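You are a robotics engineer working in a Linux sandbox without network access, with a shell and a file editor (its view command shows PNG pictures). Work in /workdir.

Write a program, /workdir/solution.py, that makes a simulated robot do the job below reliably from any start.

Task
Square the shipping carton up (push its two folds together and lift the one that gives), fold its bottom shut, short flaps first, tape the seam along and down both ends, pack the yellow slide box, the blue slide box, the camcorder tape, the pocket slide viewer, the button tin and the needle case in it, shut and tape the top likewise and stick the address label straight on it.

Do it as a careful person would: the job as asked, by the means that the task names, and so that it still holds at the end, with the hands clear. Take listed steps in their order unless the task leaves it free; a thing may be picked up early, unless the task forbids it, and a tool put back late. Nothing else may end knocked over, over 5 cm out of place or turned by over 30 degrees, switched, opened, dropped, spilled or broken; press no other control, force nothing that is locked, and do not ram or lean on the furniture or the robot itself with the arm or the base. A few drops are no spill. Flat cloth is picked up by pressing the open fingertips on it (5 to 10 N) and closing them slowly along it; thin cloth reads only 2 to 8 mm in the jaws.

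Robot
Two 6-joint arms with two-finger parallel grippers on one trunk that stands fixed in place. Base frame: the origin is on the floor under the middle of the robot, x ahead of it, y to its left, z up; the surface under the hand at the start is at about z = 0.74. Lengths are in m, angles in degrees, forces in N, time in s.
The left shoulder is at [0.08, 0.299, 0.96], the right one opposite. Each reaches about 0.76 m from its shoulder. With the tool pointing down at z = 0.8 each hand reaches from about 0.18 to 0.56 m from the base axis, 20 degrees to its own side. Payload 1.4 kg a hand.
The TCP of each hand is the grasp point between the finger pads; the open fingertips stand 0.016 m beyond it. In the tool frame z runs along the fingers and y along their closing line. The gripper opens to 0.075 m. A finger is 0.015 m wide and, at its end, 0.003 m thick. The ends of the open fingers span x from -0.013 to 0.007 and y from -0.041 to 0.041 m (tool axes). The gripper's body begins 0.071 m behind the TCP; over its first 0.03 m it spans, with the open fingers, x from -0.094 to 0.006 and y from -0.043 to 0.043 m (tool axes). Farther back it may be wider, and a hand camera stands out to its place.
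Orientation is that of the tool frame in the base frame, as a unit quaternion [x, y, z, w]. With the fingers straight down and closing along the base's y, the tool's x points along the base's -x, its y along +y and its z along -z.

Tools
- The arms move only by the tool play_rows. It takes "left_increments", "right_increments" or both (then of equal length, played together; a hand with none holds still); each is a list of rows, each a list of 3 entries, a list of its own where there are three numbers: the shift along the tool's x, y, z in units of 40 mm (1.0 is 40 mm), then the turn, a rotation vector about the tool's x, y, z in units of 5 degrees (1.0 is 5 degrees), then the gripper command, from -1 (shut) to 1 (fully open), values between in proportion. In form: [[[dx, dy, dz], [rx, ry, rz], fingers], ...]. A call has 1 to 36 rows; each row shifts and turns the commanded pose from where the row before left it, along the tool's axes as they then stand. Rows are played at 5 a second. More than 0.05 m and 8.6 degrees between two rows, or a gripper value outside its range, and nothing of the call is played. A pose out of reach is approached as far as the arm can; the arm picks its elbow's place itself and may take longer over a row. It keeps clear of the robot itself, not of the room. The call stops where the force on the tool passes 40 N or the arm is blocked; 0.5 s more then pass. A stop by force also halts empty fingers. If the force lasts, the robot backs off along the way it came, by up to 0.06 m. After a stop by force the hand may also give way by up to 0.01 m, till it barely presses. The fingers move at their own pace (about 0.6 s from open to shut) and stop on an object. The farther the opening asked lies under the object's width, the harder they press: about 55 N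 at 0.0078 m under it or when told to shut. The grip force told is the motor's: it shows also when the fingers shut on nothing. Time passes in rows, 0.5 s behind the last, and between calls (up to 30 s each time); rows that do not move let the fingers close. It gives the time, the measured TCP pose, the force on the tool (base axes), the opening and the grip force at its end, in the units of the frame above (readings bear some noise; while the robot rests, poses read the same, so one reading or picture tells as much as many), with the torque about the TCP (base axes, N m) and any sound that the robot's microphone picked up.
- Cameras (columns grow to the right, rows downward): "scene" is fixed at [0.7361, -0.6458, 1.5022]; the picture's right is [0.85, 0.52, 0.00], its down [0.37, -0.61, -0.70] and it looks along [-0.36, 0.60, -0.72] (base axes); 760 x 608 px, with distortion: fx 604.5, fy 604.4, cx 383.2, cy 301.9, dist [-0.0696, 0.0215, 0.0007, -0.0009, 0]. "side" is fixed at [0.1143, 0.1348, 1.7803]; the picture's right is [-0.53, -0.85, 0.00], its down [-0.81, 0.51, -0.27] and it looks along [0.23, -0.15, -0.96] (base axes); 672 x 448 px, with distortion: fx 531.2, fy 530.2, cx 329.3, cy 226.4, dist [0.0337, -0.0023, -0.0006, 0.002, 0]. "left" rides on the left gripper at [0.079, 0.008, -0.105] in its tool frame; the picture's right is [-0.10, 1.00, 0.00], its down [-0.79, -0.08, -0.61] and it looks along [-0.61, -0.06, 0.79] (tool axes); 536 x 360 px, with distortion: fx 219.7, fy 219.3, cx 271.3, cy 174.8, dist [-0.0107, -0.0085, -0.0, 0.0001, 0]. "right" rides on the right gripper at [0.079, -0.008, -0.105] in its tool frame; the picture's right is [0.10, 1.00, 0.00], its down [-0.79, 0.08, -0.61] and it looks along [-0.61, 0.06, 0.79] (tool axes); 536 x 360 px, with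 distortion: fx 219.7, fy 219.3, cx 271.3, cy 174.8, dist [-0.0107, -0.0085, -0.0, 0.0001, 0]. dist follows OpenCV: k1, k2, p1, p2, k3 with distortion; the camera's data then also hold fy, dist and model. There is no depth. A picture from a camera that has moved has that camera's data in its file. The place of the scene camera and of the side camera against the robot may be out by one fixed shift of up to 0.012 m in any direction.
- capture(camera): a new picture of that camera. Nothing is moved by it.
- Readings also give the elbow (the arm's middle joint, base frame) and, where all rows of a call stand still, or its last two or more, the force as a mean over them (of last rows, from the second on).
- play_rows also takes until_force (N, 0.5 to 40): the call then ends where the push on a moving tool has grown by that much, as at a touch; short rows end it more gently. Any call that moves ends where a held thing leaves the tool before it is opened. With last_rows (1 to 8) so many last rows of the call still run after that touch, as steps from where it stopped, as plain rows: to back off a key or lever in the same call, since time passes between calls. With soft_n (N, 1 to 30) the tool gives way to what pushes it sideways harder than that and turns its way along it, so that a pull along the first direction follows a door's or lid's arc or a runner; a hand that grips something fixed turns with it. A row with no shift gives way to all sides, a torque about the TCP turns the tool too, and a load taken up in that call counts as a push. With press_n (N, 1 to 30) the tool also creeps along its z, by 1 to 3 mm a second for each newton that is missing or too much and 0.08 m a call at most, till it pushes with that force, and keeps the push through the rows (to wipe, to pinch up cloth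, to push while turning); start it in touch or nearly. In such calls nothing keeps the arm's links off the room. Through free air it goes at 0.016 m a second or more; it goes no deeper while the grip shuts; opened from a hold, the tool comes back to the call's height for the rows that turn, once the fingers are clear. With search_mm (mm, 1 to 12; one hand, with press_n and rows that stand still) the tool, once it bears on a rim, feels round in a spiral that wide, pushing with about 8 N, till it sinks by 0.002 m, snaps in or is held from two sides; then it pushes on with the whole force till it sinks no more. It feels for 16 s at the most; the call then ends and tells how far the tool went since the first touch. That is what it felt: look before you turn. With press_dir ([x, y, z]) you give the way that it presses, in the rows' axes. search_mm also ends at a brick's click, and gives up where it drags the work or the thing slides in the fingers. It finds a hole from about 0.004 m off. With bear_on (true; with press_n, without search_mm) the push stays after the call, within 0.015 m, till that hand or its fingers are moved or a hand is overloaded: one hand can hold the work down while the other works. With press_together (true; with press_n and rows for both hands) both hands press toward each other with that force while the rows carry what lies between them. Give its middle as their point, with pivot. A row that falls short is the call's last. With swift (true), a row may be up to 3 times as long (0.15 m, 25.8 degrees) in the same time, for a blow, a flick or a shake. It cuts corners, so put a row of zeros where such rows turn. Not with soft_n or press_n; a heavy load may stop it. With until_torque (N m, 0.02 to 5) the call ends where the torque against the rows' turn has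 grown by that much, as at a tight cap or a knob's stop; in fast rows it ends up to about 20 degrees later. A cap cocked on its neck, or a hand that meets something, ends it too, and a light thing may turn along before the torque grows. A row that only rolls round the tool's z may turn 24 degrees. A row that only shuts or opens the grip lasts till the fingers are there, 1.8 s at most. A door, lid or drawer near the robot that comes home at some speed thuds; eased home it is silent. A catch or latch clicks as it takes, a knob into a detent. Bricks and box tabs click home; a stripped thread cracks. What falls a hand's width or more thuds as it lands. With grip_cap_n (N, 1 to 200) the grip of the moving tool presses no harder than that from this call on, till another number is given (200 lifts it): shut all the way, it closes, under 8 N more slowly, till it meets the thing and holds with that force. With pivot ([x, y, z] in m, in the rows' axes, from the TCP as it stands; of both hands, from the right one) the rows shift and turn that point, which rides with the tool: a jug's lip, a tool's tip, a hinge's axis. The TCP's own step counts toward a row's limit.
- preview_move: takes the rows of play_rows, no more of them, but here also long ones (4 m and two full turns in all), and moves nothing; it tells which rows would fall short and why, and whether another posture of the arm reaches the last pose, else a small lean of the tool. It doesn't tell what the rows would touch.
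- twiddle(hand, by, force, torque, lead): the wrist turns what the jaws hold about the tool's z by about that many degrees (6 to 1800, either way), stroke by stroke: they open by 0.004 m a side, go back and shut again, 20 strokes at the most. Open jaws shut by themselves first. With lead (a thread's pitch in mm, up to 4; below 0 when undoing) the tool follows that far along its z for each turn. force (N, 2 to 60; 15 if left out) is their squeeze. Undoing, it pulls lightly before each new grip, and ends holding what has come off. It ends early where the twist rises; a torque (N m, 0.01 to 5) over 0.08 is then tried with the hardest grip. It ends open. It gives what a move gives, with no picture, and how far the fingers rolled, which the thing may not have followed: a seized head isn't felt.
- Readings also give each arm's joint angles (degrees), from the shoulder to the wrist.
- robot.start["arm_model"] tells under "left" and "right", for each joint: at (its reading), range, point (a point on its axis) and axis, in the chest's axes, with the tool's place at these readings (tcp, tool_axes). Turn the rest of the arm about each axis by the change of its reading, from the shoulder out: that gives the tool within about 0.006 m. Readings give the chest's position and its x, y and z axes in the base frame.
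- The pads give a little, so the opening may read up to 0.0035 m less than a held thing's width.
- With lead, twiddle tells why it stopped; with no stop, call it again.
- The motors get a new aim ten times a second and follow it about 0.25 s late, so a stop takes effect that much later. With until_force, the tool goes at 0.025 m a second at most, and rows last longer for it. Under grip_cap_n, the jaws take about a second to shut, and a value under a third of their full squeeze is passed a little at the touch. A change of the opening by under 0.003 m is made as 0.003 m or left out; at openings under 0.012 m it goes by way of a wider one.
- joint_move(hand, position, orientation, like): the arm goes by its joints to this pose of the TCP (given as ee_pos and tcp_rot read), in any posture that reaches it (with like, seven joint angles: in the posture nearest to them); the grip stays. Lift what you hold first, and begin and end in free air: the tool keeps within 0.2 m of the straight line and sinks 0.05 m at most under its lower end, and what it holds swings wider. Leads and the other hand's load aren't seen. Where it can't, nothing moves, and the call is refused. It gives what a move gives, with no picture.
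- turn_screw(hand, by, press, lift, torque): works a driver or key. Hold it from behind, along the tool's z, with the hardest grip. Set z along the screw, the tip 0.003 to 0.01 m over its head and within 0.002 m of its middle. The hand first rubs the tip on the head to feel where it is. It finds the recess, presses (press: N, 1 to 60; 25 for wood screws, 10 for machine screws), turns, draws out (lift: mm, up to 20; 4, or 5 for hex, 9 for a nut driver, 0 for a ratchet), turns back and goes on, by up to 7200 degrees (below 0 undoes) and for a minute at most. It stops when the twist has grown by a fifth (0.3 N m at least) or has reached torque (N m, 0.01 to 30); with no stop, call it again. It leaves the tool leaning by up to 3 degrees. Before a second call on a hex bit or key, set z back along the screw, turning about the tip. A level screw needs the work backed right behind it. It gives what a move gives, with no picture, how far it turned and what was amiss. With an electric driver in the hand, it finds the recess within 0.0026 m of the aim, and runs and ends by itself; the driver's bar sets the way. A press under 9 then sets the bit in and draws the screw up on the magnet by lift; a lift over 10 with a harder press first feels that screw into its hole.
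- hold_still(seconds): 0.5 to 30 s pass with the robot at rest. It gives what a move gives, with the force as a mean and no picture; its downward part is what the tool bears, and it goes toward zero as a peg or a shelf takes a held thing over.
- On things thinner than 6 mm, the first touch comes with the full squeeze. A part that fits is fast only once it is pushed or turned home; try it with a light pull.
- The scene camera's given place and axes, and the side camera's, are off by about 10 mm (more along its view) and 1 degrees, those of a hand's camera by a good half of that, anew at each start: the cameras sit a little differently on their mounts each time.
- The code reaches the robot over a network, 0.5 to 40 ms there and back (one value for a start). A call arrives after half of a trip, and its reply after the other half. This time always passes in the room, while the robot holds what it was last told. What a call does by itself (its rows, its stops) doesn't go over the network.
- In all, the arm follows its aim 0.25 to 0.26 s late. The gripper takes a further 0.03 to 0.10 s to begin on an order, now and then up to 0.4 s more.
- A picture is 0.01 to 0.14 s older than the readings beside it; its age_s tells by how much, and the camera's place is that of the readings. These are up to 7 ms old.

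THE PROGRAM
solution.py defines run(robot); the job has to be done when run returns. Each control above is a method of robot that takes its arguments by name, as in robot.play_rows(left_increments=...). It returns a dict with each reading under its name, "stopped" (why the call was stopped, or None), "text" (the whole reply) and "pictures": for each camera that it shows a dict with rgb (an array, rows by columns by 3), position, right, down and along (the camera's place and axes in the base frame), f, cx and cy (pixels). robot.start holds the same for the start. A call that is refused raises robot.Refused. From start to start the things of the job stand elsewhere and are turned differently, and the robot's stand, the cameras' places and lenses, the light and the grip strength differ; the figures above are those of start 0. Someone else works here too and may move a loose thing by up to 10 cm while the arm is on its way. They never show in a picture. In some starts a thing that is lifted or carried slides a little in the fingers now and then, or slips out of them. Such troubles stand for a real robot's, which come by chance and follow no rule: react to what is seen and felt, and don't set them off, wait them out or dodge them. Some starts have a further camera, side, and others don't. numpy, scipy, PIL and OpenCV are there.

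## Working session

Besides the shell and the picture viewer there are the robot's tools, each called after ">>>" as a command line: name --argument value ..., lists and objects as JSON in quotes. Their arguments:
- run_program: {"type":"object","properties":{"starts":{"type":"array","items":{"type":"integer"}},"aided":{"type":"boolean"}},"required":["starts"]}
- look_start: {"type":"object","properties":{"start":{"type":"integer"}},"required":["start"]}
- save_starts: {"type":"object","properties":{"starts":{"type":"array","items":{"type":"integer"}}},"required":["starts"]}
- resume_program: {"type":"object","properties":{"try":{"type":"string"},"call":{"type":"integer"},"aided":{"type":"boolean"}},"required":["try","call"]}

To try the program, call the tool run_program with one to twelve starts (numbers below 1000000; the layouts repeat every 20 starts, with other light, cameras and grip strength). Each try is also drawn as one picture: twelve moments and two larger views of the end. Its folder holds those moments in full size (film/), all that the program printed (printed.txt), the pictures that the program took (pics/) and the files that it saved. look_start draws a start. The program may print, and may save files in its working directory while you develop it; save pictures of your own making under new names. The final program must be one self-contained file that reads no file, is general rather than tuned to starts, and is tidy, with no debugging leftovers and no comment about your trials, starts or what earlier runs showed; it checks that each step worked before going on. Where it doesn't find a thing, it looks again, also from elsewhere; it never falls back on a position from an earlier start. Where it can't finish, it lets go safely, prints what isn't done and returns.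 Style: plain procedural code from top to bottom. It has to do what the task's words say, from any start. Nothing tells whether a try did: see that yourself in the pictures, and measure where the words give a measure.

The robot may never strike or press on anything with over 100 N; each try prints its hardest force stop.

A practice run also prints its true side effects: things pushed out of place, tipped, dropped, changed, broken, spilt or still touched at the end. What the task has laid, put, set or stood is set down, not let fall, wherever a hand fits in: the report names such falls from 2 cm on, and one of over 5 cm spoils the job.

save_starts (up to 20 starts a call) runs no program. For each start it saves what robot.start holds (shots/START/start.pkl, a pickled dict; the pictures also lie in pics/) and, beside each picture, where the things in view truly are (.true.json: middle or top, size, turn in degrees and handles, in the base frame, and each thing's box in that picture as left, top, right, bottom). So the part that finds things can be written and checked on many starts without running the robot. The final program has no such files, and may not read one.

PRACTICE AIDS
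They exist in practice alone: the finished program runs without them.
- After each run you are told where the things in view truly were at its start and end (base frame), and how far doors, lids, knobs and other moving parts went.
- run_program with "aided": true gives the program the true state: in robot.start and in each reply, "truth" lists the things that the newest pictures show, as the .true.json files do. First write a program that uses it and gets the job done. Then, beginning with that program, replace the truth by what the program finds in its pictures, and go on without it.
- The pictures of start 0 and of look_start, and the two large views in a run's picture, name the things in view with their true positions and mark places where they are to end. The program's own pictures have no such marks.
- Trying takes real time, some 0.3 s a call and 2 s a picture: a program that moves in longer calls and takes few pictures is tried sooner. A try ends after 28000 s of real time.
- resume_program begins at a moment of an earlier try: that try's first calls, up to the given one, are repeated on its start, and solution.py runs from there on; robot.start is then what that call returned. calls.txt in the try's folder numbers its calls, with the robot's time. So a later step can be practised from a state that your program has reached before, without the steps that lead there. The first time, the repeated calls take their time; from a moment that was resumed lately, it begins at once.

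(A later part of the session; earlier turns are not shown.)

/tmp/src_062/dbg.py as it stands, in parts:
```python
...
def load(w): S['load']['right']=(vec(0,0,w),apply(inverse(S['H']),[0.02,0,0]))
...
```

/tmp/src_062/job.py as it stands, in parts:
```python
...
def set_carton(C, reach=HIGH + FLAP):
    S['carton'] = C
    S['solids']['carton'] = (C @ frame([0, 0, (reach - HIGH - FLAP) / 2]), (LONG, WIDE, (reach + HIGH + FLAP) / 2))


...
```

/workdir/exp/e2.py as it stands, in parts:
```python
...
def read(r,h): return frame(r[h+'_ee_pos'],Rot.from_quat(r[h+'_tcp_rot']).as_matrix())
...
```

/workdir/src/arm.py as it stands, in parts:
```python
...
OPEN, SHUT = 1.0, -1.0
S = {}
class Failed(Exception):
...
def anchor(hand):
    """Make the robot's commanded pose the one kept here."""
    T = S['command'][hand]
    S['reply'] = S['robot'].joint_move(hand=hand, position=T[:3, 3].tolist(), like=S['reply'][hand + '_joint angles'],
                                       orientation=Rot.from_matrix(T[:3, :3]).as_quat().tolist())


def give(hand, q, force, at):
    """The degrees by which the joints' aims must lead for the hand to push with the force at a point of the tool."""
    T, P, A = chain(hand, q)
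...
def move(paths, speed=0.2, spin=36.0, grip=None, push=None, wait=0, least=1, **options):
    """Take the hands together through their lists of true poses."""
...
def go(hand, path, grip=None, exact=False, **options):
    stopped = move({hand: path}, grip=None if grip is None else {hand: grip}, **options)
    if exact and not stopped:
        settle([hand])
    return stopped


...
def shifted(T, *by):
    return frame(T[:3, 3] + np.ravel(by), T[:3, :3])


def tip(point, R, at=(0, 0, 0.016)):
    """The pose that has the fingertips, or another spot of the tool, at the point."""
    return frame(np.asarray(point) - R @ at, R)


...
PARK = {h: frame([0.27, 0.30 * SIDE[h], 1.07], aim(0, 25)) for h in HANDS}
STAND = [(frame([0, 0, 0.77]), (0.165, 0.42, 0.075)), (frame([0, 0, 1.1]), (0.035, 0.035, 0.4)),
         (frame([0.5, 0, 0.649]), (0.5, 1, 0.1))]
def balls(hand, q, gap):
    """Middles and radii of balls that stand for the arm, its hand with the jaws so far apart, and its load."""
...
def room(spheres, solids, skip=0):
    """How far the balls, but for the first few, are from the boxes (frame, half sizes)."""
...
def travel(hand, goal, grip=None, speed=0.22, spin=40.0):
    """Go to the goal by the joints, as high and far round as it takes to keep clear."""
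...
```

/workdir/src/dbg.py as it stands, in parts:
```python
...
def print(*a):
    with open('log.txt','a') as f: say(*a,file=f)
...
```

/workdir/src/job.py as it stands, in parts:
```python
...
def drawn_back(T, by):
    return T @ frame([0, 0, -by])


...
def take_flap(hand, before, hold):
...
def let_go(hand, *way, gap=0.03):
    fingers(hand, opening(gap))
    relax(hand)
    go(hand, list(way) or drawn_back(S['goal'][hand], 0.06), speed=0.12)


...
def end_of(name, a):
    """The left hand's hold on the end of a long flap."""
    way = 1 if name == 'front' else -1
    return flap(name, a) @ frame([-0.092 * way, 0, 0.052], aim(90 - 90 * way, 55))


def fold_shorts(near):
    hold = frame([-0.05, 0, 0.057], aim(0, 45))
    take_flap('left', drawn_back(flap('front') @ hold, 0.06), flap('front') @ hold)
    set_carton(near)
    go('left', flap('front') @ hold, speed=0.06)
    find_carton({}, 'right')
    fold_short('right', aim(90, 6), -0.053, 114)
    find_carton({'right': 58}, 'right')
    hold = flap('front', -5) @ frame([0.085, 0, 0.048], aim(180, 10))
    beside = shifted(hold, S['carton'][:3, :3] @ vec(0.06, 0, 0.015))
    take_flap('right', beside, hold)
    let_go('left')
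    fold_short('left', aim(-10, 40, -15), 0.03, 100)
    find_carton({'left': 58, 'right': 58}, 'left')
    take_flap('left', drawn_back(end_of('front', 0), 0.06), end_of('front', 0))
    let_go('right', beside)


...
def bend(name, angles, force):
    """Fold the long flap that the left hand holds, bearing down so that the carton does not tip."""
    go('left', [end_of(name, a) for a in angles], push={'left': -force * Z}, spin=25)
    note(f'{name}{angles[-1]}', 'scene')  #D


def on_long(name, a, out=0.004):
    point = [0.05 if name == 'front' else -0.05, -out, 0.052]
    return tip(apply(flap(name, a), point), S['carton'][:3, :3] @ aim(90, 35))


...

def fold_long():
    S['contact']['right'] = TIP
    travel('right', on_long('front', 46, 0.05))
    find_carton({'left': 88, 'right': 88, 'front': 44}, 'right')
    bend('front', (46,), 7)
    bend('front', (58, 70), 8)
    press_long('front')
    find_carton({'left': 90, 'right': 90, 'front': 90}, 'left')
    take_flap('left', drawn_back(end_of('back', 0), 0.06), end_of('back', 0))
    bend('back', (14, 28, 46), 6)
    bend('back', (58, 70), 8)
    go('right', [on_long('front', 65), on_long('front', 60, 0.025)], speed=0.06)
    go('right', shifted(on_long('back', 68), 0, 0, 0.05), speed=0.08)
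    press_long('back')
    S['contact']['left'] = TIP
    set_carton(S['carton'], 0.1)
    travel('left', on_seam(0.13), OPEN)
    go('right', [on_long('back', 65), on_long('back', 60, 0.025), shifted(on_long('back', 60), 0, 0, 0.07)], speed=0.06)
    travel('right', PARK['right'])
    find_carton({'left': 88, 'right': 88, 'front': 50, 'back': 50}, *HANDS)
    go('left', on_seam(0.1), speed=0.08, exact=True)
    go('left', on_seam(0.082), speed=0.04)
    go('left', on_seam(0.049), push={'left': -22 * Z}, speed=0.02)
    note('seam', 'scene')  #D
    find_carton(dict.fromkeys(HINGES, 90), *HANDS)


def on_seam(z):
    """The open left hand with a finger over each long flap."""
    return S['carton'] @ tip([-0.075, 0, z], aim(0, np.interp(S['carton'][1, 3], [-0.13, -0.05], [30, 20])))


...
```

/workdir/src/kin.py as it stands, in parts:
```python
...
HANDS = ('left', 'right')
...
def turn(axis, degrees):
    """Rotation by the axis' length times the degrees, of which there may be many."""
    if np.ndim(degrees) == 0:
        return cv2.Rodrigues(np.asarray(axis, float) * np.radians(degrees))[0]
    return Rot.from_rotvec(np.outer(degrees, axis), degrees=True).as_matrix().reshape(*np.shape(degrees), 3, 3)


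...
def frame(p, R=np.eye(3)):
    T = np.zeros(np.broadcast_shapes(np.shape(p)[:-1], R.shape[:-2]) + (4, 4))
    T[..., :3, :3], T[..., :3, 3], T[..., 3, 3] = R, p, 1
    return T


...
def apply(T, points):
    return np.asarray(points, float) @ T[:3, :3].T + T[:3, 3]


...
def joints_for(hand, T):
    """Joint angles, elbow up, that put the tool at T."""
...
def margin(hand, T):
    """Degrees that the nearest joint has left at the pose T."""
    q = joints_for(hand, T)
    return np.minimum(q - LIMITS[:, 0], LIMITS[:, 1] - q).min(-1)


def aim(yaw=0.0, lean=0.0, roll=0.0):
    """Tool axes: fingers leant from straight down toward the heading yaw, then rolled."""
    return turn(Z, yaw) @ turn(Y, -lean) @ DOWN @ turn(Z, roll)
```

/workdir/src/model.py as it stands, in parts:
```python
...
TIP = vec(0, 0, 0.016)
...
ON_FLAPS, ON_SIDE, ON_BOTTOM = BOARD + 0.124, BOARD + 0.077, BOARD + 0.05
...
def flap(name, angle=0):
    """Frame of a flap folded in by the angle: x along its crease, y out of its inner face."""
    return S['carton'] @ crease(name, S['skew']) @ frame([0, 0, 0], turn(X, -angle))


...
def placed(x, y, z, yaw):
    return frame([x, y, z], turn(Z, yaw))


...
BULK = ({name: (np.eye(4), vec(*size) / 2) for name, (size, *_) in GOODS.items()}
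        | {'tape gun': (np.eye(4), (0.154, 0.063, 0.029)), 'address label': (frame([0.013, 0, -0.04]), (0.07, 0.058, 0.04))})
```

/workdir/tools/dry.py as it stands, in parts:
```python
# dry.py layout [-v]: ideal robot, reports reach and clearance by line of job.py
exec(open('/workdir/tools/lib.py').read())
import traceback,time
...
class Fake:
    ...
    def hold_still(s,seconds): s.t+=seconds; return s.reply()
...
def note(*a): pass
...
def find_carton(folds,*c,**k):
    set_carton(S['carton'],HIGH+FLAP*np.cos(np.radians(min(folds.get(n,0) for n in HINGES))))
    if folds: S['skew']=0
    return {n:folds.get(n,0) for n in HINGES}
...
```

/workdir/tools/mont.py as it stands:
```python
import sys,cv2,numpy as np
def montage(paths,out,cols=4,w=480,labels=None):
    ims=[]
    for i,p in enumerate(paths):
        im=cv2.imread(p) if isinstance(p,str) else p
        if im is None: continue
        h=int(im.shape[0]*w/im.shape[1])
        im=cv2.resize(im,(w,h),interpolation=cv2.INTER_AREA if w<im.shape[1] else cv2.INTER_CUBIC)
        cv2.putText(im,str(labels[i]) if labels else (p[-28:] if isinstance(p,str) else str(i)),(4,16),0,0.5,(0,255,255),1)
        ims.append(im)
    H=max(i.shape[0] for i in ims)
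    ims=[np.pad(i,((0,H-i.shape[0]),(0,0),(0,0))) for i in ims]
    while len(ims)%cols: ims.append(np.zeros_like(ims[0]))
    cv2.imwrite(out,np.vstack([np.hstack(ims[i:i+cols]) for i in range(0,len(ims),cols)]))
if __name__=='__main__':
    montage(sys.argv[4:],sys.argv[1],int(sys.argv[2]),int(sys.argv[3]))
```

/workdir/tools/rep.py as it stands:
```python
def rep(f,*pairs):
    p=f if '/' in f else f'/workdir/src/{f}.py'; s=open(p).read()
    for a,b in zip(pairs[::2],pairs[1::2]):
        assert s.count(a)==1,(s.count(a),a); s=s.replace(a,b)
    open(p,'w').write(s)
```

```bash
cd /workdir; ls -la --time-style=full-iso runs/064*/log.txt runs/065*/log.txt; cat runs/064*/log.txt | cut -c1-190;  sed -n '/CHECK started/,$p' runs/065*/log.txt | cut -c1-190
```

```text
-rw-r--r-- 1 agent agent 5750 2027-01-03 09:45:25.859492398 +0000 runs/064_start14/log.txt
-rw-r--r-- 1 agent agent 3741 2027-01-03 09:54:27.002410391 +0000 runs/065_start9/log.txt
take
      l [ 0.263 -0.048  0.978] e[ 1 -1  0] f[0 0 0] w2.4 r [ 0.357 -0.272  0.848] e[ -1   0 -10] f[-3 -4  6] w49.6
0 carton [ 0.34  -0.068  0.873] -61.5 by [ 0. -3. -1.] 0.5 th 88 [ 1.  1. -2. -1.] s0.57 vs truth [ 1.  2. -1.] 1.1 tilt 0 bw=92 lw=88
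1 right15 [0.274, -0.112, 0.877] -62.0 91 bw=85 fbf=-1 lw=94 rbf=16 rw=94
      l [ 0.253 -0.061  0.982] e[ 3 -5  4] f[ 2 -4  1] w2.4 r [ 0.344 -0.183  0.972] e[ 2 -2 -2] f[-2  3  3] w0.0
2 right60 [0.273, -0.106, 0.874] -62.0 90 bw=85 lw=94 rbf=45 rw=94
      l [ 0.251 -0.058  0.98 ] e[ 1 -2  2] f[ 1 -3  1] w2.4 r [ 0.337 -0.16   0.951] e[  5 -15   2] f[-2  3 -5] w0.0
3 right114 [0.275, -0.105, 0.874] -62.0 90 fbf=-1 lw=91 rbf=123 rtf=1 rw=91
      l [ 0.252 -0.057  0.98 ] e[ 2 -1  2] f[-1  2  0] w2.4 r [ 0.337 -0.15   0.894] e[ -9 -19  -3] f[ 2  0 -4] w0.0
4 carton [ 0.342 -0.065  0.873] -59.7 by [2. 4. 0.] 1.7 th 88 [ 0. 68. -0. -3.] s0.53 vs truth [ 0.  3. -1.] 2.0 tilt 0 bw=91 fbf=-1 lw=88 rbf=70 rw=88
take
      l [ 0.251 -0.058  0.98 ] e[ 1 -2  2] f[0 0 0] w2.8 r [ 0.315 -0.179  0.97 ] e[-2 -2  1] f[-1 -1  6] w2.8
5 left15 [0.272, -0.107, 0.874] -62.0 90 bw=93 fbf=-3 lbf=23 lw=87 rbf=70 rw=87
      l [0.274 0.003 0.979] e[ 7 -2  6] f[ 2 -5 -2] w0.0 r [ 0.313 -0.18   0.97 ] e[-4 -2  1] f[-3  4  6] w2.4
6 left60 [0.273, -0.108, 0.873] -62.0 90 bw=92 fbf=-3 lbf=60 lw=87 rbf=70 rw=87
      l [ 0.288 -0.027  0.952] e[-1 -1  3] f[ 2 -2 -5] w0.0 r [ 0.313 -0.18   0.969] e[-3 -2  0] f[-2  2  6] w2.4
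7 left100 [0.273, -0.108, 0.873] -61.0 90 bw=89 fbf=-3 lbf=115 lw=90 rbf=70 rw=90
      l [ 0.291 -0.021  0.901] e[ -9   9 -10] f[ 0  0 -5] w0.0 r [ 0.315 -0.181  0.969] e[-2 -3  0] f[ 0 -1  6] w2.4
8 carton [ 0.34  -0.063  0.873] -60.2 by [-3.  1.  1.] -0.4 th 91 [66. 70. -5. -3.] s0.65 vs truth [-1.  8. -0.] 0.9 tilt 0 fbf=-3 lbf=65 lw=90 rbf=70 rtf=1 rw=90
take
      l [ 0.229 -0.021  0.971] e[ 0  0 -2] f[0 0 1] w2.8 r [ 0.314 -0.181  0.969] e[-3 -3  0] f[-1  0  6] w2.8
CHECK shorts 211 t 267.5
9 carton [ 0.342 -0.067  0.873] -61.2 by [ 3. -3. -2.] -1.0 th 91 [69. 71. -1. -0.] s0.53 vs truth [ 3.  7. -0.] 0.7 tilt 0 fbf=-1 lbf=65 ltf=1 lw=89 rbf=70 rw=89
10 iron [0.271, -0.108, 0.873] -62.0 90 bw=90 fbf=-1 lbf=90 ltf=1 lw=89 rbf=93
      l [ 0.228 -0.021  0.971] e[-1 -1 -2] f[0 0 1] w2.4 r [ 0.36  -0.058  0.923] e[1 2 3] f[ 0 -1 -3] w0.0
11 front46 [0.275, -0.106, 0.873] -62.0 90 bw=90 fbf=44 lbf=90 ltf=1 lw=89 rbf=93
      l [ 0.261 -0.003  0.957] e[-4  2  0] f[ 0  2 -3] w2.4 r [ 0.361 -0.057  0.923] e[2 4 2] f[ 0 -1 -3] w0.0
CHECK started 227 t 286.9
12 carton [ 0.427 -0.07   0.873] -45.4 by [-3.  5. -1.] 0.6 th 89 [90. 90. 45. -0.] s0.53 vs truth [-1.  6. -0.] 1.4 tilt 0 bw=90 fbf=44 lbf=86 lw=89 rbf=86 rw=89
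13 front46 [0.372, -0.128, 0.874] -46.0 90 bw=90 fbf=44 lbf=86 lw=89 rbf=86 rw=89
      l [ 0.333 -0.029  0.956] e[-2  2 -1] f[ 0  0 -6] w2.4 r [ 0.414 -0.159  0.986] e[ 2  2 -7] f[ 0 -1  0] w0.0
14 front70 [0.379, -0.125, 0.878] -45.0 92 bbf=-18 bw=90 fbf=63 lbf=88 ltf=1 lw=89 rbf=87
      l [ 0.346 -0.02   0.947] e[2 3 8] f[-2  2 -6] w3.2 r [ 0.414 -0.159  0.986] e[ 2  2 -7] f[ 0 -1  0] w0.0
15 shared [0.377, -0.126, 0.878] -45.0 92 bbf=-19 fbf=64 lbf=88 ltf=1 lw=89 rbf=87 rw=89
      l [ 0.346 -0.02   0.946] e[2 3 7] f[-2  1  1] w3.2 r [ 0.434 -0.13   0.941] e[-8 -5 -1] f[ 0 -1 -6] w0.0
16 alone [0.379, -0.112, 0.873] -49.0 90 bbf=-7 fbf=54 lbf=87 ltf=1 lw=89 rbf=87 rw=89
      l [0.331 0.033 0.948] e[-1 -1 -2] f[-1  3  0] w22.0 r [ 0.428 -0.131  0.935] e[-14  -6  -7] f[ 0 -1 -5] w0.0
17 flat [0.381, -0.11, 0.873] -49.0 90 bbf=-7 fbf=72 lbf=88 ltf=1 lw=89 rbf=88 rw=89
      l [0.331 0.033 0.948] e[-1 -1 -2] f[-1  2  0] w22.0 r [ 0.432 -0.128  0.93 ] e[-14  -6   7] f[  2   1 -17] w0.0
18 carton [ 0.437 -0.05   0.873] -47.9 by [10. 20.  0.] -2.6 th 91 [89. 90. 88. -7.] s0.51 vs truth [-3. 11. -0.] 1.1 tilt 0 bbf=-7 fbf=73 lbf=88 ltf=1 lw=89 rbf=88 rw=89
take
      l [0.432 0.072 0.973] e[3 1 0] f[ 1 -1 -1] w2.8 r [ 0.432 -0.127  0.925] e[-13  -5   2] f[  1   0 -15] w0.0
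19 back46 [0.382, -0.11, 0.873] -49.0 90 bbf=46 bw=90 fbf=90 lbf=89 lw=90 rbf=89 rw=90
      l [0.402 0.048 0.958] e[1 1 1] f[-1  0 -5] w2.8 r [ 0.433 -0.127  0.925] e[-13  -5   2] f[  1   0 -15] w0.0
20 back70 [0.382, -0.11, 0.873] -48.0 90 bbf=70 bw=90 fbf=90 lbf=89 lw=90 rbf=89 rw=90
      l [0.393 0.038 0.938] e[ 0  0 -1] f[-2  1 -7] w2.8 r [ 0.433 -0.127  0.925] e[-13  -5   2] f[  1   0 -15] w0.0
21 shared [0.379, -0.112, 0.873] -49.0 90 bbf=70 bw=90 fbf=81 lbf=89 lw=90 rbf=89 rw=90
      l [0.392 0.039 0.938] e[-1  0 -1] f[0 0 0] w2.4 r [ 0.495 -0.062  0.94 ] e[ 7  4 -2] f[-1 -2 -7] w0.0
22 alone [0.305, -0.144, 0.873] -64.0 90 bbf=40 btf=-1 bw=89 lbf=86 lw=90 rbf=87 rw=90
      l [0.337 0.056 0.949] e[ 1  2 -2] f[-3  1 -1] w21.6 r [ 0.467 -0.075  0.904] e[-22  -9 -39] f[-1 -2 -1] w0.0
23 flat [0.267, -0.17, 0.873] -59.0 90 bbf=40 btf=-1 bw=89 lbf=88 lw=90 rbf=88 rw=90
      l [0.337 0.056 0.949] e[ 1  2 -2] f[-3  1  0] w21.6 r [ 0.441 -0.091  0.869] e[-45 -22 -54] f[ 0 -1 -4] w0.0
    seek [ 0.006 -0.    -0.001 -7.629 -2.378  1.075  0.34  -1.918 -7.144] 0.23409113839849835 [-0.098 -0.077 -0.002 -7.233 -0.53   1.173 -0.98   0.079 -9.253] 0.5252432280938305
24 carton [ 0.339 -0.127  0.873] -55.2 by [-98. -77.  -2.] -7.2 th 91 [89. 87. 50. 41.] s0.23 vs truth [ 3.  4. -0.] 1.4 tilt 0 bbf=40 bw=90 fbf=51 lbf=87 lw=89 rbf=87 rw=89
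25 seam [0.27, -0.173, 0.873] -56.0 90 bbf=85 bw=90 fbf=90 lbf=90 ltf=1 lw=89 rbf=90
      l [ 0.295 -0.061  0.922] e[-1  4  0] f[  1  -2 -25] w74.0 r [ 0.278 -0.3    1.048] e[ 1  0 -7] f[-2 -1  4] w0.0
26 carton [ 0.337 -0.13   0.873] -54.7 by [-2. -3. -2.] 0.5 th 92 [90. 91. 90. 90.] s0.50 vs truth [2. 2. 0.] 1.5 tilt 0 bbf=85 bw=90 fbf=90 lbf=90 ltf=1 lw=89 rbf=90
CHECK folded 284 t 347.0
CHECK started 245 t 301.3
3 carton [ 0.422 -0.073  0.873] -47.7 by [-8.  2.  1.] -1.7 th 90 [88. 90. 50. -2.] s0.54 vs truth [ 1. 19. -0.] 3.0 tilt 0 bbf=-1 fbf=44 lbf=87 lw=89 rbf=85 rw=89
4 front46 [0.357, -0.138, 0.874] -52.0 90 bbf=-1 fbf=43 lbf=87 lw=89 rbf=85 rw=89
      l [ 0.33  -0.027  0.957] e[-2  3  0] f[-2  6 -4] w2.6 r [ 0.411 -0.157  0.985] e[-2  4 -9] f[-1 -1  1] w0.0
5 front70 [0.364, -0.136, 0.879] -51.0 91 bbf=-17 bw=90 fbf=63 lbf=88 lw=89 rbf=87
      l [ 0.343 -0.017  0.945] e[2 5 6] f[-1  2 -6] w2.9 r [ 0.411 -0.157  0.985] e[-2  4 -9] f[-1 -1  1] w0.0
6 shared [0.363, -0.136, 0.88] -51.0 91 bbf=-18 fbf=64 lbf=88 lw=89 rbf=87 rw=89
      l [ 0.344 -0.018  0.944] e[3 5 5] f[-2  3  0] w3.0 r [ 0.434 -0.13   0.941] e[-2 -1 -2] f[-1 -1 -5] w0.0
7 alone [0.365, -0.123, 0.873] -52.0 90 bbf=-5 fbf=55 lbf=87 lw=89 rbf=86 rw=89
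      l [0.328 0.034 0.947] e[-4 -2 -4] f[-1  5 -1] w22.0 r [ 0.427 -0.133  0.931] e[ -8  -4 -12] f[-1 -1 -2] w0.0
8 flat [0.366, -0.123, 0.873] -52.0 90 bbf=-5 fbf=90 lbf=89 lw=89 rbf=89 rw=89
      l [0.328 0.034 0.946] e[-4 -2 -4] f[-1  5 -1] w22.0 r [ 0.431 -0.128  0.921] e[-8 -3 -2] f[  0   0 -13] w0.0
9 carton [ 0.431 -0.057  0.873] -50.6 by [ 8. 16. -0.] -2.9 th 92 [93. 90. 89. -3.] s0.55 vs truth [ 2. 22.  0.] 1.8 tilt 0 bbf=-5 fbf=90 lbf=89 lw=89 rbf=89 rw=89
take
      l [0.432 0.067 0.974] e[4 1 1] f[-2  1  2] w2.7 r [ 0.431 -0.129  0.921] e[-8 -4 -2] f[  0   0 -13] w0.0
10 back46 [0.366, -0.122, 0.873] -52.0 90 bbf=46 bw=87 fbf=90 lbf=89 lw=92 rbf=89 rw=92
      l [0.394 0.045 0.958] e[-4  3  1] f[ 2  0 -7] w2.6 r [ 0.432 -0.129  0.921] e[-7 -3 -2] f[  0   0 -13] w0.0
11 back70 [0.367, -0.121, 0.873] -52.0 90 bbf=70 bw=87 fbf=90 lbf=89 lw=92 rbf=89 rw=92
      l [0.386 0.038 0.937] e[-4  3 -1] f[ 0  1 -7] w2.6 r [ 0.433 -0.128  0.921] e[-6 -2 -2] f[  0  -1 -13] w0.0
12 shared [0.363, -0.122, 0.873] -53.0 90 bbf=71 bw=87 fbf=80 lbf=89 lw=92 rbf=89 rw=92
      l [0.385 0.038 0.938] e[-5  3 -1] f[ 0  0 -1] w2.6 r [ 0.483 -0.067  0.939] e[ 3  7 -4] f[-3 -2 -5] w0.0
13 alone [0.286, -0.143, 0.873] -65.0 90 bbf=41 bw=87 fbf=52 lbf=88 lw=92 rbf=88 rw=92
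      l [0.334 0.056 0.946] e[ 1  4 -4] f[-3  0  0] w21.6 r [ 0.459 -0.079  0.912] e[-21  -5 -31] f[-1 -1 -1] w0.0
14 flat [0.241, -0.158, 0.873] -65.0 90 bbf=41 btf=-1 bw=89 lbf=87 lw=90 rbf=87 rw=90
      l [0.334 0.056 0.946] e[ 1  4 -4] f[-3  1  0] w21.6 r [ 0.432 -0.098  0.874] e[-45 -21 -49] f[ 0  0 -4] w0.0
    seek [ 0.015  0.003 -0.001 -6.129 -2.002  0.299 -0.369  1.727  2.331] 0.28179109738187946 [-0.121 -0.064 -0.    -6.856 -1.502 -2.152 -0.653  4.847 -6.553] 0.5190231250493225
15 carton [ 0.31  -0.12   0.873] -57.5 by [-121.  -64.   -0.] -6.9 th 90 [86. 87. 55. 43.] s0.28 vs truth [ 8. 12. -0.] 4.1 tilt 0 bbf=41 bw=89 fbf=51 lbf=86 lw=90 rbf=87 rw=90
16 seam [0.232, -0.172, 0.873] -60.0 90 bbf=85 bw=90 fbf=90 lbf=90 lw=90 rbf=90
      l [ 0.271 -0.053  0.922] e[2 4 0] f[  1  -2 -25] w74.2 r [ 0.278 -0.297  1.05 ] e[ 2  3 -5] f[-2 -1  3] w0.0
17 carton [ 0.307 -0.121  0.873] -56.3 by [-2. -1. -1.] 1.2 th 92 [89. 90. 91. 92.] s0.55 vs truth [ 8. 14.  0.] 3.6 tilt 0 bbf=85 bw=90 fbf=90 lbf=90 lw=90 rbf=90
CHECK folded 307 t 367.1
```

```bash
cd /workdir && cat > /tmp/ed.py <<'E'
import sys; sys.path.insert(0,'/workdir/tools')
from rep import rep
rep('job',"aim(90 - 90 * way, 55))","aim(90 - 90 * way, 67 if name == 'front' else 55))","-0.053, 114)","-0.053, 108)")
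s=open('/workdir/src/job.py').read()
a=s.index("def on_long("); b=s.index("    go('left', on_seam(0.1), speed")
s=s[:a]+'''def fold_long():
    """The right fingertips keep the front flap down on the short ones while the back flap is folded over them."""
    def on_front(a, out=0.004):
        return tip(apply(flap('front', a), [0.04, -out, 0.057]), S['carton'][:3, :3] @ aim(90, 35))

    S['contact']['right'] = TIP
    travel('right', on_front(46, 0.05))
    find_carton({'left': 88, 'right': 88, 'front': 44}, 'right')
    bend('front', (46,), 7)
    bend('front', (58, 72), 8)
    go('right', shifted(on_front(70), 0, 0, 0.012), speed=0.08, exact=True)
    go('right', on_front(70), speed=0.04)
    move({'left': S['goal']['left'], 'right': on_front(78)}, push={'right': -13 * Z}, least=5)
    note('shared', 'scene')  #D
    let_go('left', gap=0.018)
    note('alone', 'scene')  #D
    go('right', on_front(90, 0.002), push={'right': -15 * Z}, speed=0.02)
    find_carton({'left': 90, 'right': 90, 'front': 84}, 'left')
    take_flap('left', drawn_back(end_of('back', 0), 0.06), end_of('back', 0))
    bend('back', (14, 28, 46), 6)
    bend('back', (58, 72), 8)
    S['reply'] = S['robot'].hold_still(seconds=6)
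    bend('back', (55, 40), 0)
    let_go('left', gap=0.025)
    go('right', [on_front(65), on_front(55, 0.02)], speed=0.08)
    S['contact']['left'] = TIP
    set_carton(S['carton'], 0.11)
    travel('right', PARK['right'])
    travel('left', on_seam(0.13), OPEN)
    find_carton({'left': 88, 'right': 88, 'front': 50, 'back': 40}, *HANDS)
'''+s[b:]
open('/workdir/src/job.py','w').write(s)
rep('arm',"""    S['reply'] = S['robot'].joint_move(hand=hand, position=T[:3, 3].tolist(), like=S['reply'][hand + '_joint angles'],
                                       orientation=Rot.from_matrix(T[:3, :3]).as_quat().tolist())
""","""    try:
        S['reply'] = S['robot'].joint_move(hand=hand, position=T[:3, 3].tolist(), like=S['reply'][hand + '_joint angles'],
                                           orientation=Rot.from_matrix(T[:3, :3]).as_quat().tolist())
    except S['robot'].Refused:
        raise Failed(f'the {hand} arm is at the end of its reach') from None
""")
E
python3 /tmp/ed.py; for l in 8 14 5; do python3 tools/dry.py $l | grep -v tube; done; grep -h "TXT\|STOP" runs/06[345]*/log.txt | cut -c1-220
```

```text
8 t 311 calls 196 [margin arms stand things carton]
   shorts 238/27 [  4  73 198 163  23]
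   shorts 243/37 [  4 134 181 155 999]
   started 253 [  4  76 201 203  21]
   taped 383/358 [ 26  15  46 191 999]
   taped 387/358 [ 24  11  38 133 999]
14 t 308 calls 196 [margin arms stand things carton]
   shorts 238/27 [  4  76 199 163  23]
   started 253 [  4  74 191 204  21]
   taped 383/358 [ 35  15  38 245 999]
   taped 387/358 [ 26  11  30 196 999]
5 t 311 calls 196 [margin arms stand things carton]
   stood 159 [  4 296  20 131 999]
   shorts 234/219 [  4  61 118 149 999]
   shorts 238/27 [  4  78 199 159  23]
   started 253 [  4  74 180 199  22]
   taped 383/358 [ 40  14  33 192 999]
   taped 387/358 [ 28  11  27 258 999]
  STOP 130 stopped in row 4 (left hand): the held thing left the tool; the commanded pose is now the measured one
  STOP 124 stopped in row 4 (left hand): the held thing left the tool; the commanded pose is now the measured one
  STOP 221 stopped in row 22 (right hand): the arm was blocked; the commanded pose is now the measured one
  TXT 222 right hand out of reach, approached as far as the arm can: row 1 (row 1: joint 4 at its end (1 is at the shoulder); short by 0.021 m and 6.0 degrees)
  STOP 126 stopped in row 4 (left hand): the held thing left the tool; the commanded pose is now the measured one
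  TXT 255 left hand out of reach, approached as far as the arm can: row 1 (row 1: the arm can't take that pose from this posture; short by 0.0 m and 5.0 degrees)
```

```bash
cd /workdir && cat exp/e33.py exp/e34.py; cat runs/055_start14/printed.txt | cut -c1-200 | head -50; grep -h -o '"name": "[^"]*"' shots/0/pics/*.true.json | sort | uniq -c | grep -v carton; python3 -c "
import json,glob
for f in glob.glob('shots/0/pics/*scene*.true.json'):
    d=json.load(open(f)); d=d if isinstance(d,list) else d['things']
    for t in d:
        if 'label' in t['name']: print(t)"
```

```text
def ls(name,cams=('scene','side')):
    T=snap(name,cams,say=False); print(name,[(n,{k:v for k,v in t.items() if k not in('name','box','size')}) for n,t in T.items() if 'label' in n]); tf('right'); return T
def run(robot):
    st=start(robot); L='left'; R='right'
    C,th=S['C']; RC=C[:3,:3]
    LB=frame([0.421,-0.457,0.824]); H=frame([-0.052,0,0.0],aim(0,55,90))
    if st=='letgo':
        travel(L,PARK[L])
        relax(R); go(R,[gun(C,0.02,0.1,105),gun(C,0.25,0.1,105)])
        G=frame([0.30,-0.30,0.790],turn(Z,70)); go(R,[shifted(G@S['H'],0,0,0.1),G@S['H']],speed=0.1); load(0); go(R,shifted(G@S['H'],0,0,-0.012),speed=0.04); fingers(R,opening(0.05)); go(R,shifted(G@S['H'],0,0,0.1))
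        S['solids']['gun']=(G,(0.155,0.065,0.025)); S['solids']['feeder']=(frame([0.44,-0.457,0.78]),(0.075,0.05,0.045))
        S['contact'][R]=vec(0,0,0.016); ls('down'); check('gundown'); st='gundown'
    if st=='gundown':
        travel(R,shifted(LB@H,-0.02,0,0.06),grip=opening(0.04)); go(R,shifted(LB@H,-0.02,0,0.004),exact=True); ls('pre',('scene','side',R))
        go(R,shifted(LB@H,0,0,0.006),speed=0.04,exact=True); ls('at',('scene',R))
        fingers(R,SHUT); ls('shut',('scene','side',R)); print(width(R)); check('pinch')
    for d in ([-0.002,0,0.02],[-0.004,0,0.04],[-0.006,0,0.07],[-0.006,0,0.12],[-0.006,0,0.17]):
        go(R,shifted(LB@H,d),speed=0.04); ls('up%d'%(d[2]*1000),('scene',R))
    check('up')
def ls(name,cams=('scene','side')):
    T=snap(name,cams,say=False); t=T.get('address label'); C=S['C'][0]
    print(name,t and ((apply(inverse(C),t['centre'])*1000).round(),t['yaw'],t['tilt'],t['foot_top_z']),T.get('shipping carton',{}).get('centre')); tf('right'); return T
def run(robot):
    st=start(robot); L='left'; R='right'
    C,th=S['C']=true_carton(snap('c'),S['C'][0]); RC=C[:3,:3]
    def P(x,z,l=55): return C@tip([x,0.037,0.0495+z],aim(180,l,90))
    print([[int(margin(R,P(0.07,z,l))) for l in (45,55,65,75)] for z in (0.08,0.04,0)])
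    swing({R:P(0.07,0.11)},speed=0.12); go(R,P(0.07,0.085),exact=True); ls('over',('scene','side',R))
    for x,z in ((0.07,0.07),(0.073,0.055),(0.08,0.035),(0.088,0.015),(0.09,0.006)):
        go(R,P(x,z),speed=0.04); ls('z%d'%(z*1000),('scene',R))
    check('laid')
    fingers(R,opening(0.012)); ls('open',('scene',R))
    for x,z in ((0.105,0.01),(0.12,0.012),(0.14,0.02),(0.16,0.04)):
        go(R,P(x,z),speed=0.04); ls('x%d'%(x*1000),('scene',R))
    check('out')
    go(R,P(0.1,0.08,25),grip=SHUT)
    for x in (0.01,0.05,0.09):
        go(R,P(x,0.03,25)); go(R,P(x,0,25),push={R:-5*Z},speed=0.05); go(R,P(x,0.04,25)); ls('p%d'%(x*1000),('scene',R))
0 c [0.289, -0.063, 0.873] -83.0 91 lw=89 rw=89 lbf=90 rbf=90 rtf=1
    carton [ 0.365 -0.055  0.872] x [ 0.118 -0.993  0.003] z [0.011 0.004 1.   ] head -83.2 th 89 res 0.0024
[[7, 8, 8, 2], [16, 17, 16, 9], [24, 25, 23, 14]]
over (array([ 43.,  33., 100.]), 6.0, 48, [0.932, 1.013]) [0.289, -0.063, 0.873]
      r [ 0.413 -0.119  1.007] e[1 0 1] f[-0.5 -0.   1.5]
z70 (array([44., 33., 91.]), 6.0, 49, [0.922, 1.004]) [0.289, -0.063, 0.873]
      r [ 0.413 -0.119  0.998] e[1 0 6] f[0.4 0.5 1. ]
z55 (array([39., 31., 85.]), 6.0, 40, [0.921, 0.992]) [0.289, -0.063, 0.873]
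      r [ 0.413 -0.12   0.986] e[ 1  2 10] f[ 0.5 -0.4  1.3]
z35 (array([41., 32., 73.]), 6.0, 24, [0.921, 0.969]) [0.289, -0.063, 0.873]
      r [ 0.414 -0.129  0.963] e[2 1 6] f[ 0.5 -0.2  1.3]
z15 (array([46., 33., 64.]), 6.0, 7, [0.921, 0.951]) [0.289, -0.062, 0.873]
      r [ 0.415 -0.136  0.945] e[2 2 8] f[ 0.6 -0.5  1.1]
z6 (array([48., 32., 60.]), 6.0, 0, [0.921, 0.944]) [0.29, -0.063, 0.873]
      r [ 0.416 -0.137  0.938] e[ 3  2 11] f[ 0.4 -0.4  0.4]
CHECK laid 422 t 379.5
open (array([49., 32., 57.]), 6.0, 0, [0.921, 0.936]) [0.289, -0.063, 0.873]
      r [ 0.415 -0.138  0.935] e[2 2 8] f[ 0.8 -0.3  0.6]
x105 (array([64., 37., 60.]), 4.0, 0, [0.921, 0.943]) [0.297, -0.074, 0.873]
      r [ 0.419 -0.151  0.941] e[ 4  3 10] f[-0.  -1.4  1. ]
x120 (array([78., 45., 61.]), -4.0, 0, [0.921, 0.946]) [0.313, -0.074, 0.873]
      r [ 0.422 -0.166  0.943] e[ 5  3 10] f[ 0.1 -1.5  0.9]
x140 (array([101.,  47.,  66.]), -9.0, 5, [0.924, 0.952]) [0.323, -0.085, 0.881]
      r [ 0.424 -0.186  0.95 ] e[4 3 9] f[-0.  -1.7  1.2]
x160 (array([99., 53., 50.]), -9.0, 0, [0.921, 0.922]) [0.329, -0.079, 0.873]
      r [ 0.448 -0.21   0.961] e[26 -1  0] f[-0.1 -0.7  0.2]
CHECK out 437 t 385.4
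p10 (array([98., 52., 49.]), -9.0, 0, [0.921, 0.922]) [0.328, -0.079, 0.873]
      r [ 0.406 -0.061  0.962] e[ 1 -1  1] f[-0.6  0.2  1.9]
p50 (array([98., 52., 49.]), -9.0, 0, [0.921, 0.922]) [0.328, -0.079, 0.873]
      r [ 0.412 -0.102  0.964] e[ 3 -2  3] f[-0.3 -0.2  3.5]
p90 (array([98., 52., 49.]), -9.0, 0, [0.921, 0.922]) [0.328, -0.079, 0.873]
      r [ 0.416 -0.14   0.966] e[ 3 -1  5] f[-0.1 -0.1  3.1]
      4 "name": "address label"
      4 "name": "blue slide box"
      4 "name": "button tin"
      4 "name": "camcorder tape"
      4 "name": "needle case"
      4 "name": "packing board"
      4 "name": "pocket slide viewer"
      4 "name": "yellow slide box"
{'name': 'address label', 'centre': [0.415, -0.495, 0.824], 'size': [0.076, 0.114, 0.0], 'yaw': -90.0, 'tilt': 0, 'foot_top_z': [0.823, 0.825], 'box': [147, 477, 264, 579]}
```

```bash
cd /workdir && cat > /tmp/a.py <<'E'
exec(open('/workdir/tools/lib.py').read())
C=placed(0.43,-0.05,ON_BOTTOM,-46); box=[(C,(0.112,0.077,0.052))]
for roll in(90,-90):
  for tilt in (35,45):
    for psi in (-50,-40,-30,-20):
        R=turn(Y,tilt)@turn(Z,psi)@aim(0,90,roll); out=[]
        for cy in(-0.102,0.005,0.11,0.183):
            L=placed(0.417,cy-0.5,0.824,0); H=L@frame([-0.052,0,0.006],R); P=np.array([[shifted(H,-0.04,0,0.01),H,shifted(H,0,0,0.12)]]); b=balls('right',joints_for('right',P),0.04)
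            out.append('%d/%d/%d'%(margin('right',P).min(),room(b,[(L@BULK['address label'][0],BULK['address label'][1])]).min()*1000,room(b,STAND).min()*1000))
        for y in(-0.03,0,0.03):
            H=C@frame([0.05,y,0.068],turn(Z,180)@R); P=np.array([[shifted(H,0,0,0.09),H,shifted(H,C[:3,0]*0.05)]]); b=balls('right',joints_for('right',P),0.01)
            out.append('| %d/%d'%(margin('right',P).min(),room(b,box).min()*1000))
        print(roll,tilt,psi,*out)
# packing clearance
C=placed(0.34,-0.065,ON_BOTTOM,-62)
W=[(C@frame([s*0.11,0,0.036]),(0.002,0.075,0.084)) for s in(1,-1)]+[(C@frame([0,s*0.075,0.038]),(0.11,0.002,0.086)) for s in(1,-1)]
xs=np.arange(-0.03,0.1,0.01); print('x',(xs*1000).round())
for lean in(5,20,36):
  for z in(0.15,0.11,0.08,0.05,0.02,-0.02):
    P=np.array([C@frame([x,0.015,z],turn(X,8)@aim(0,lean)) for x in xs]); b=balls('left',joints_for('left',P),0.054)
    print(lean,z,(room(b,W[:2])*1000).round().astype(int),margin('left',P)[[3,9]].round())
E
python3 /tmp/a.py
```

```text
90 35 -50 16/-4/55 1/-4/49 -3/-4/41 -18/-4/41 | 22/2 | 24/2 | 25/2
90 35 -40 22/-5/54 2/-5/52 -6/-5/41 0/-5/41 | 24/2 | 24/2 | 25/2
90 35 -30 28/-6/54 6/-6/54 -6/-6/42 -5/-6/42 | 15/1 | 13/1 | -4/1
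90 35 -20 36/-6/53 12/-6/53 -4/-6/45 -8/-6/44 | -18/0 | -19/-2 | -16/-5
90 45 -50 21/0/56 5/0/56 3/0/56 -15/0/56 | 29/2 | 31/2 | 32/2
90 45 -40 25/-1/55 7/-1/55 1/-1/55 4/-1/55 | 31/1 | 32/1 | 33/1
90 45 -30 32/-2/55 12/-2/55 1/-2/55 3/-2/55 | 23/0 | 22/0 | 19/0
90 45 -20 40/-3/54 18/-3/54 3/-3/54 0/-3/54 | 1/0 | -8/0 | -10/-4
-90 35 -50 5/-4/34 4/-4/34 15/-4/34 19/-4/34 | -59/-2 | -52/-10 | -48/-15
-90 35 -40 5/-5/45 5/-5/45 7/-5/45 21/-5/45 | -55/0 | -61/-6 | -57/-10
-90 35 -30 2/-6/53 2/-6/50 1/-6/50 11/-6/50 | -36/1 | -42/0 | -46/-6
-90 35 -20 -2/-6/53 2/-6/49 -3/-6/49 3/-6/49 | -23/0 | -27/0 | -31/0
-90 45 -50 2/0/37 12/0/37 20/0/37 25/0/37 | -58/-1 | -60/-9 | -56/-14
-90 45 -40 0/-1/50 8/-1/50 12/-1/50 26/-1/50 | -53/1 | -57/-3 | -61/-9
-90 45 -30 -2/-2/55 7/-2/55 7/-2/55 17/-2/55 | -39/0 | -44/0 | -47/0
-90 45 -20 -7/-3/54 7/-3/54 3/-3/54 10/-3/54 | -29/0 | -33/0 | -36/0
x [-30. -20. -10.   0.  10.  20.  30.  40.  50.  60.  70.  80.  90.]
5 0.15 [75 85 95 91 86 82 78 74 70 66 62 59 55] [-4. -6.]
5 0.11 [72 72 68 60 53 46 43 39 36 33 30 27 25] [11. -6.]
5 0.08 [42 42 43 42 36 27 18 15 13 11  9  7  6] [18. -6.]
5 0.05 [ 12  12  13  17  14   6   0  -2  -4  -6  -9 -11 -13] [25. -6.]
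5 0.02 [-14 -18 -11  -1   9  -1 -11 -21 -14 -13 -13 -12 -12] [30. -6.]
5 -0.02 [-15 -21 -11  -1  -2  -4 -11 -21 -11 -11 -12 -12 -12] [37. -6.]
20 0.15 [78 88 86 86 86 81 71 61 52 42 34 31 28] [31. 12.]
20 0.11 [52 49 46 46 46 48 51 53 45 37 27 17 12] [40. 28.]
20 0.08 [26 21 17 16 16 19 24 31 24 18 12  3 -5] [46. 35.]
20 0.05 [ 10   0  -9 -14 -12  -4   6  16  11   1  -9 -15  -9] [52. 41.]
20 0.02 [ -9  -5 -11 -21 -15  -5   5   5  -5 -14 -16 -15 -13] [58. 44.]
20 -0.02 [ -9  -5 -11 -21 -15  -5   5   5  -5 -15 -17 -15 -14] [65. 48.]
36 0.15 [66 61 57 54 53 52 53 55 49 40 31 23 16] [58. 52.]
36 0.11 [36 28 22 16 13 12 14 18 23 31 27 17  7] [67. 61.]
36 0.08 [ 26  16   6  -4 -14 -18 -11  -1   9  19  27  17   7] [70. 66.]
36 0.05 [ 15   5  -5  -9 -14 -22 -12  -2   8  18  13   4  -5] [67. 70.]
36 0.02 [ -3 -11  -5  -9 -14 -22 -12  -2   8  18   8  -1  -8] [64. 72.]
36 -0.02 [-13 -11  -5  -9 -14 -22 -12  -2   8  16   6  -4 -14] [62. 73.]
```

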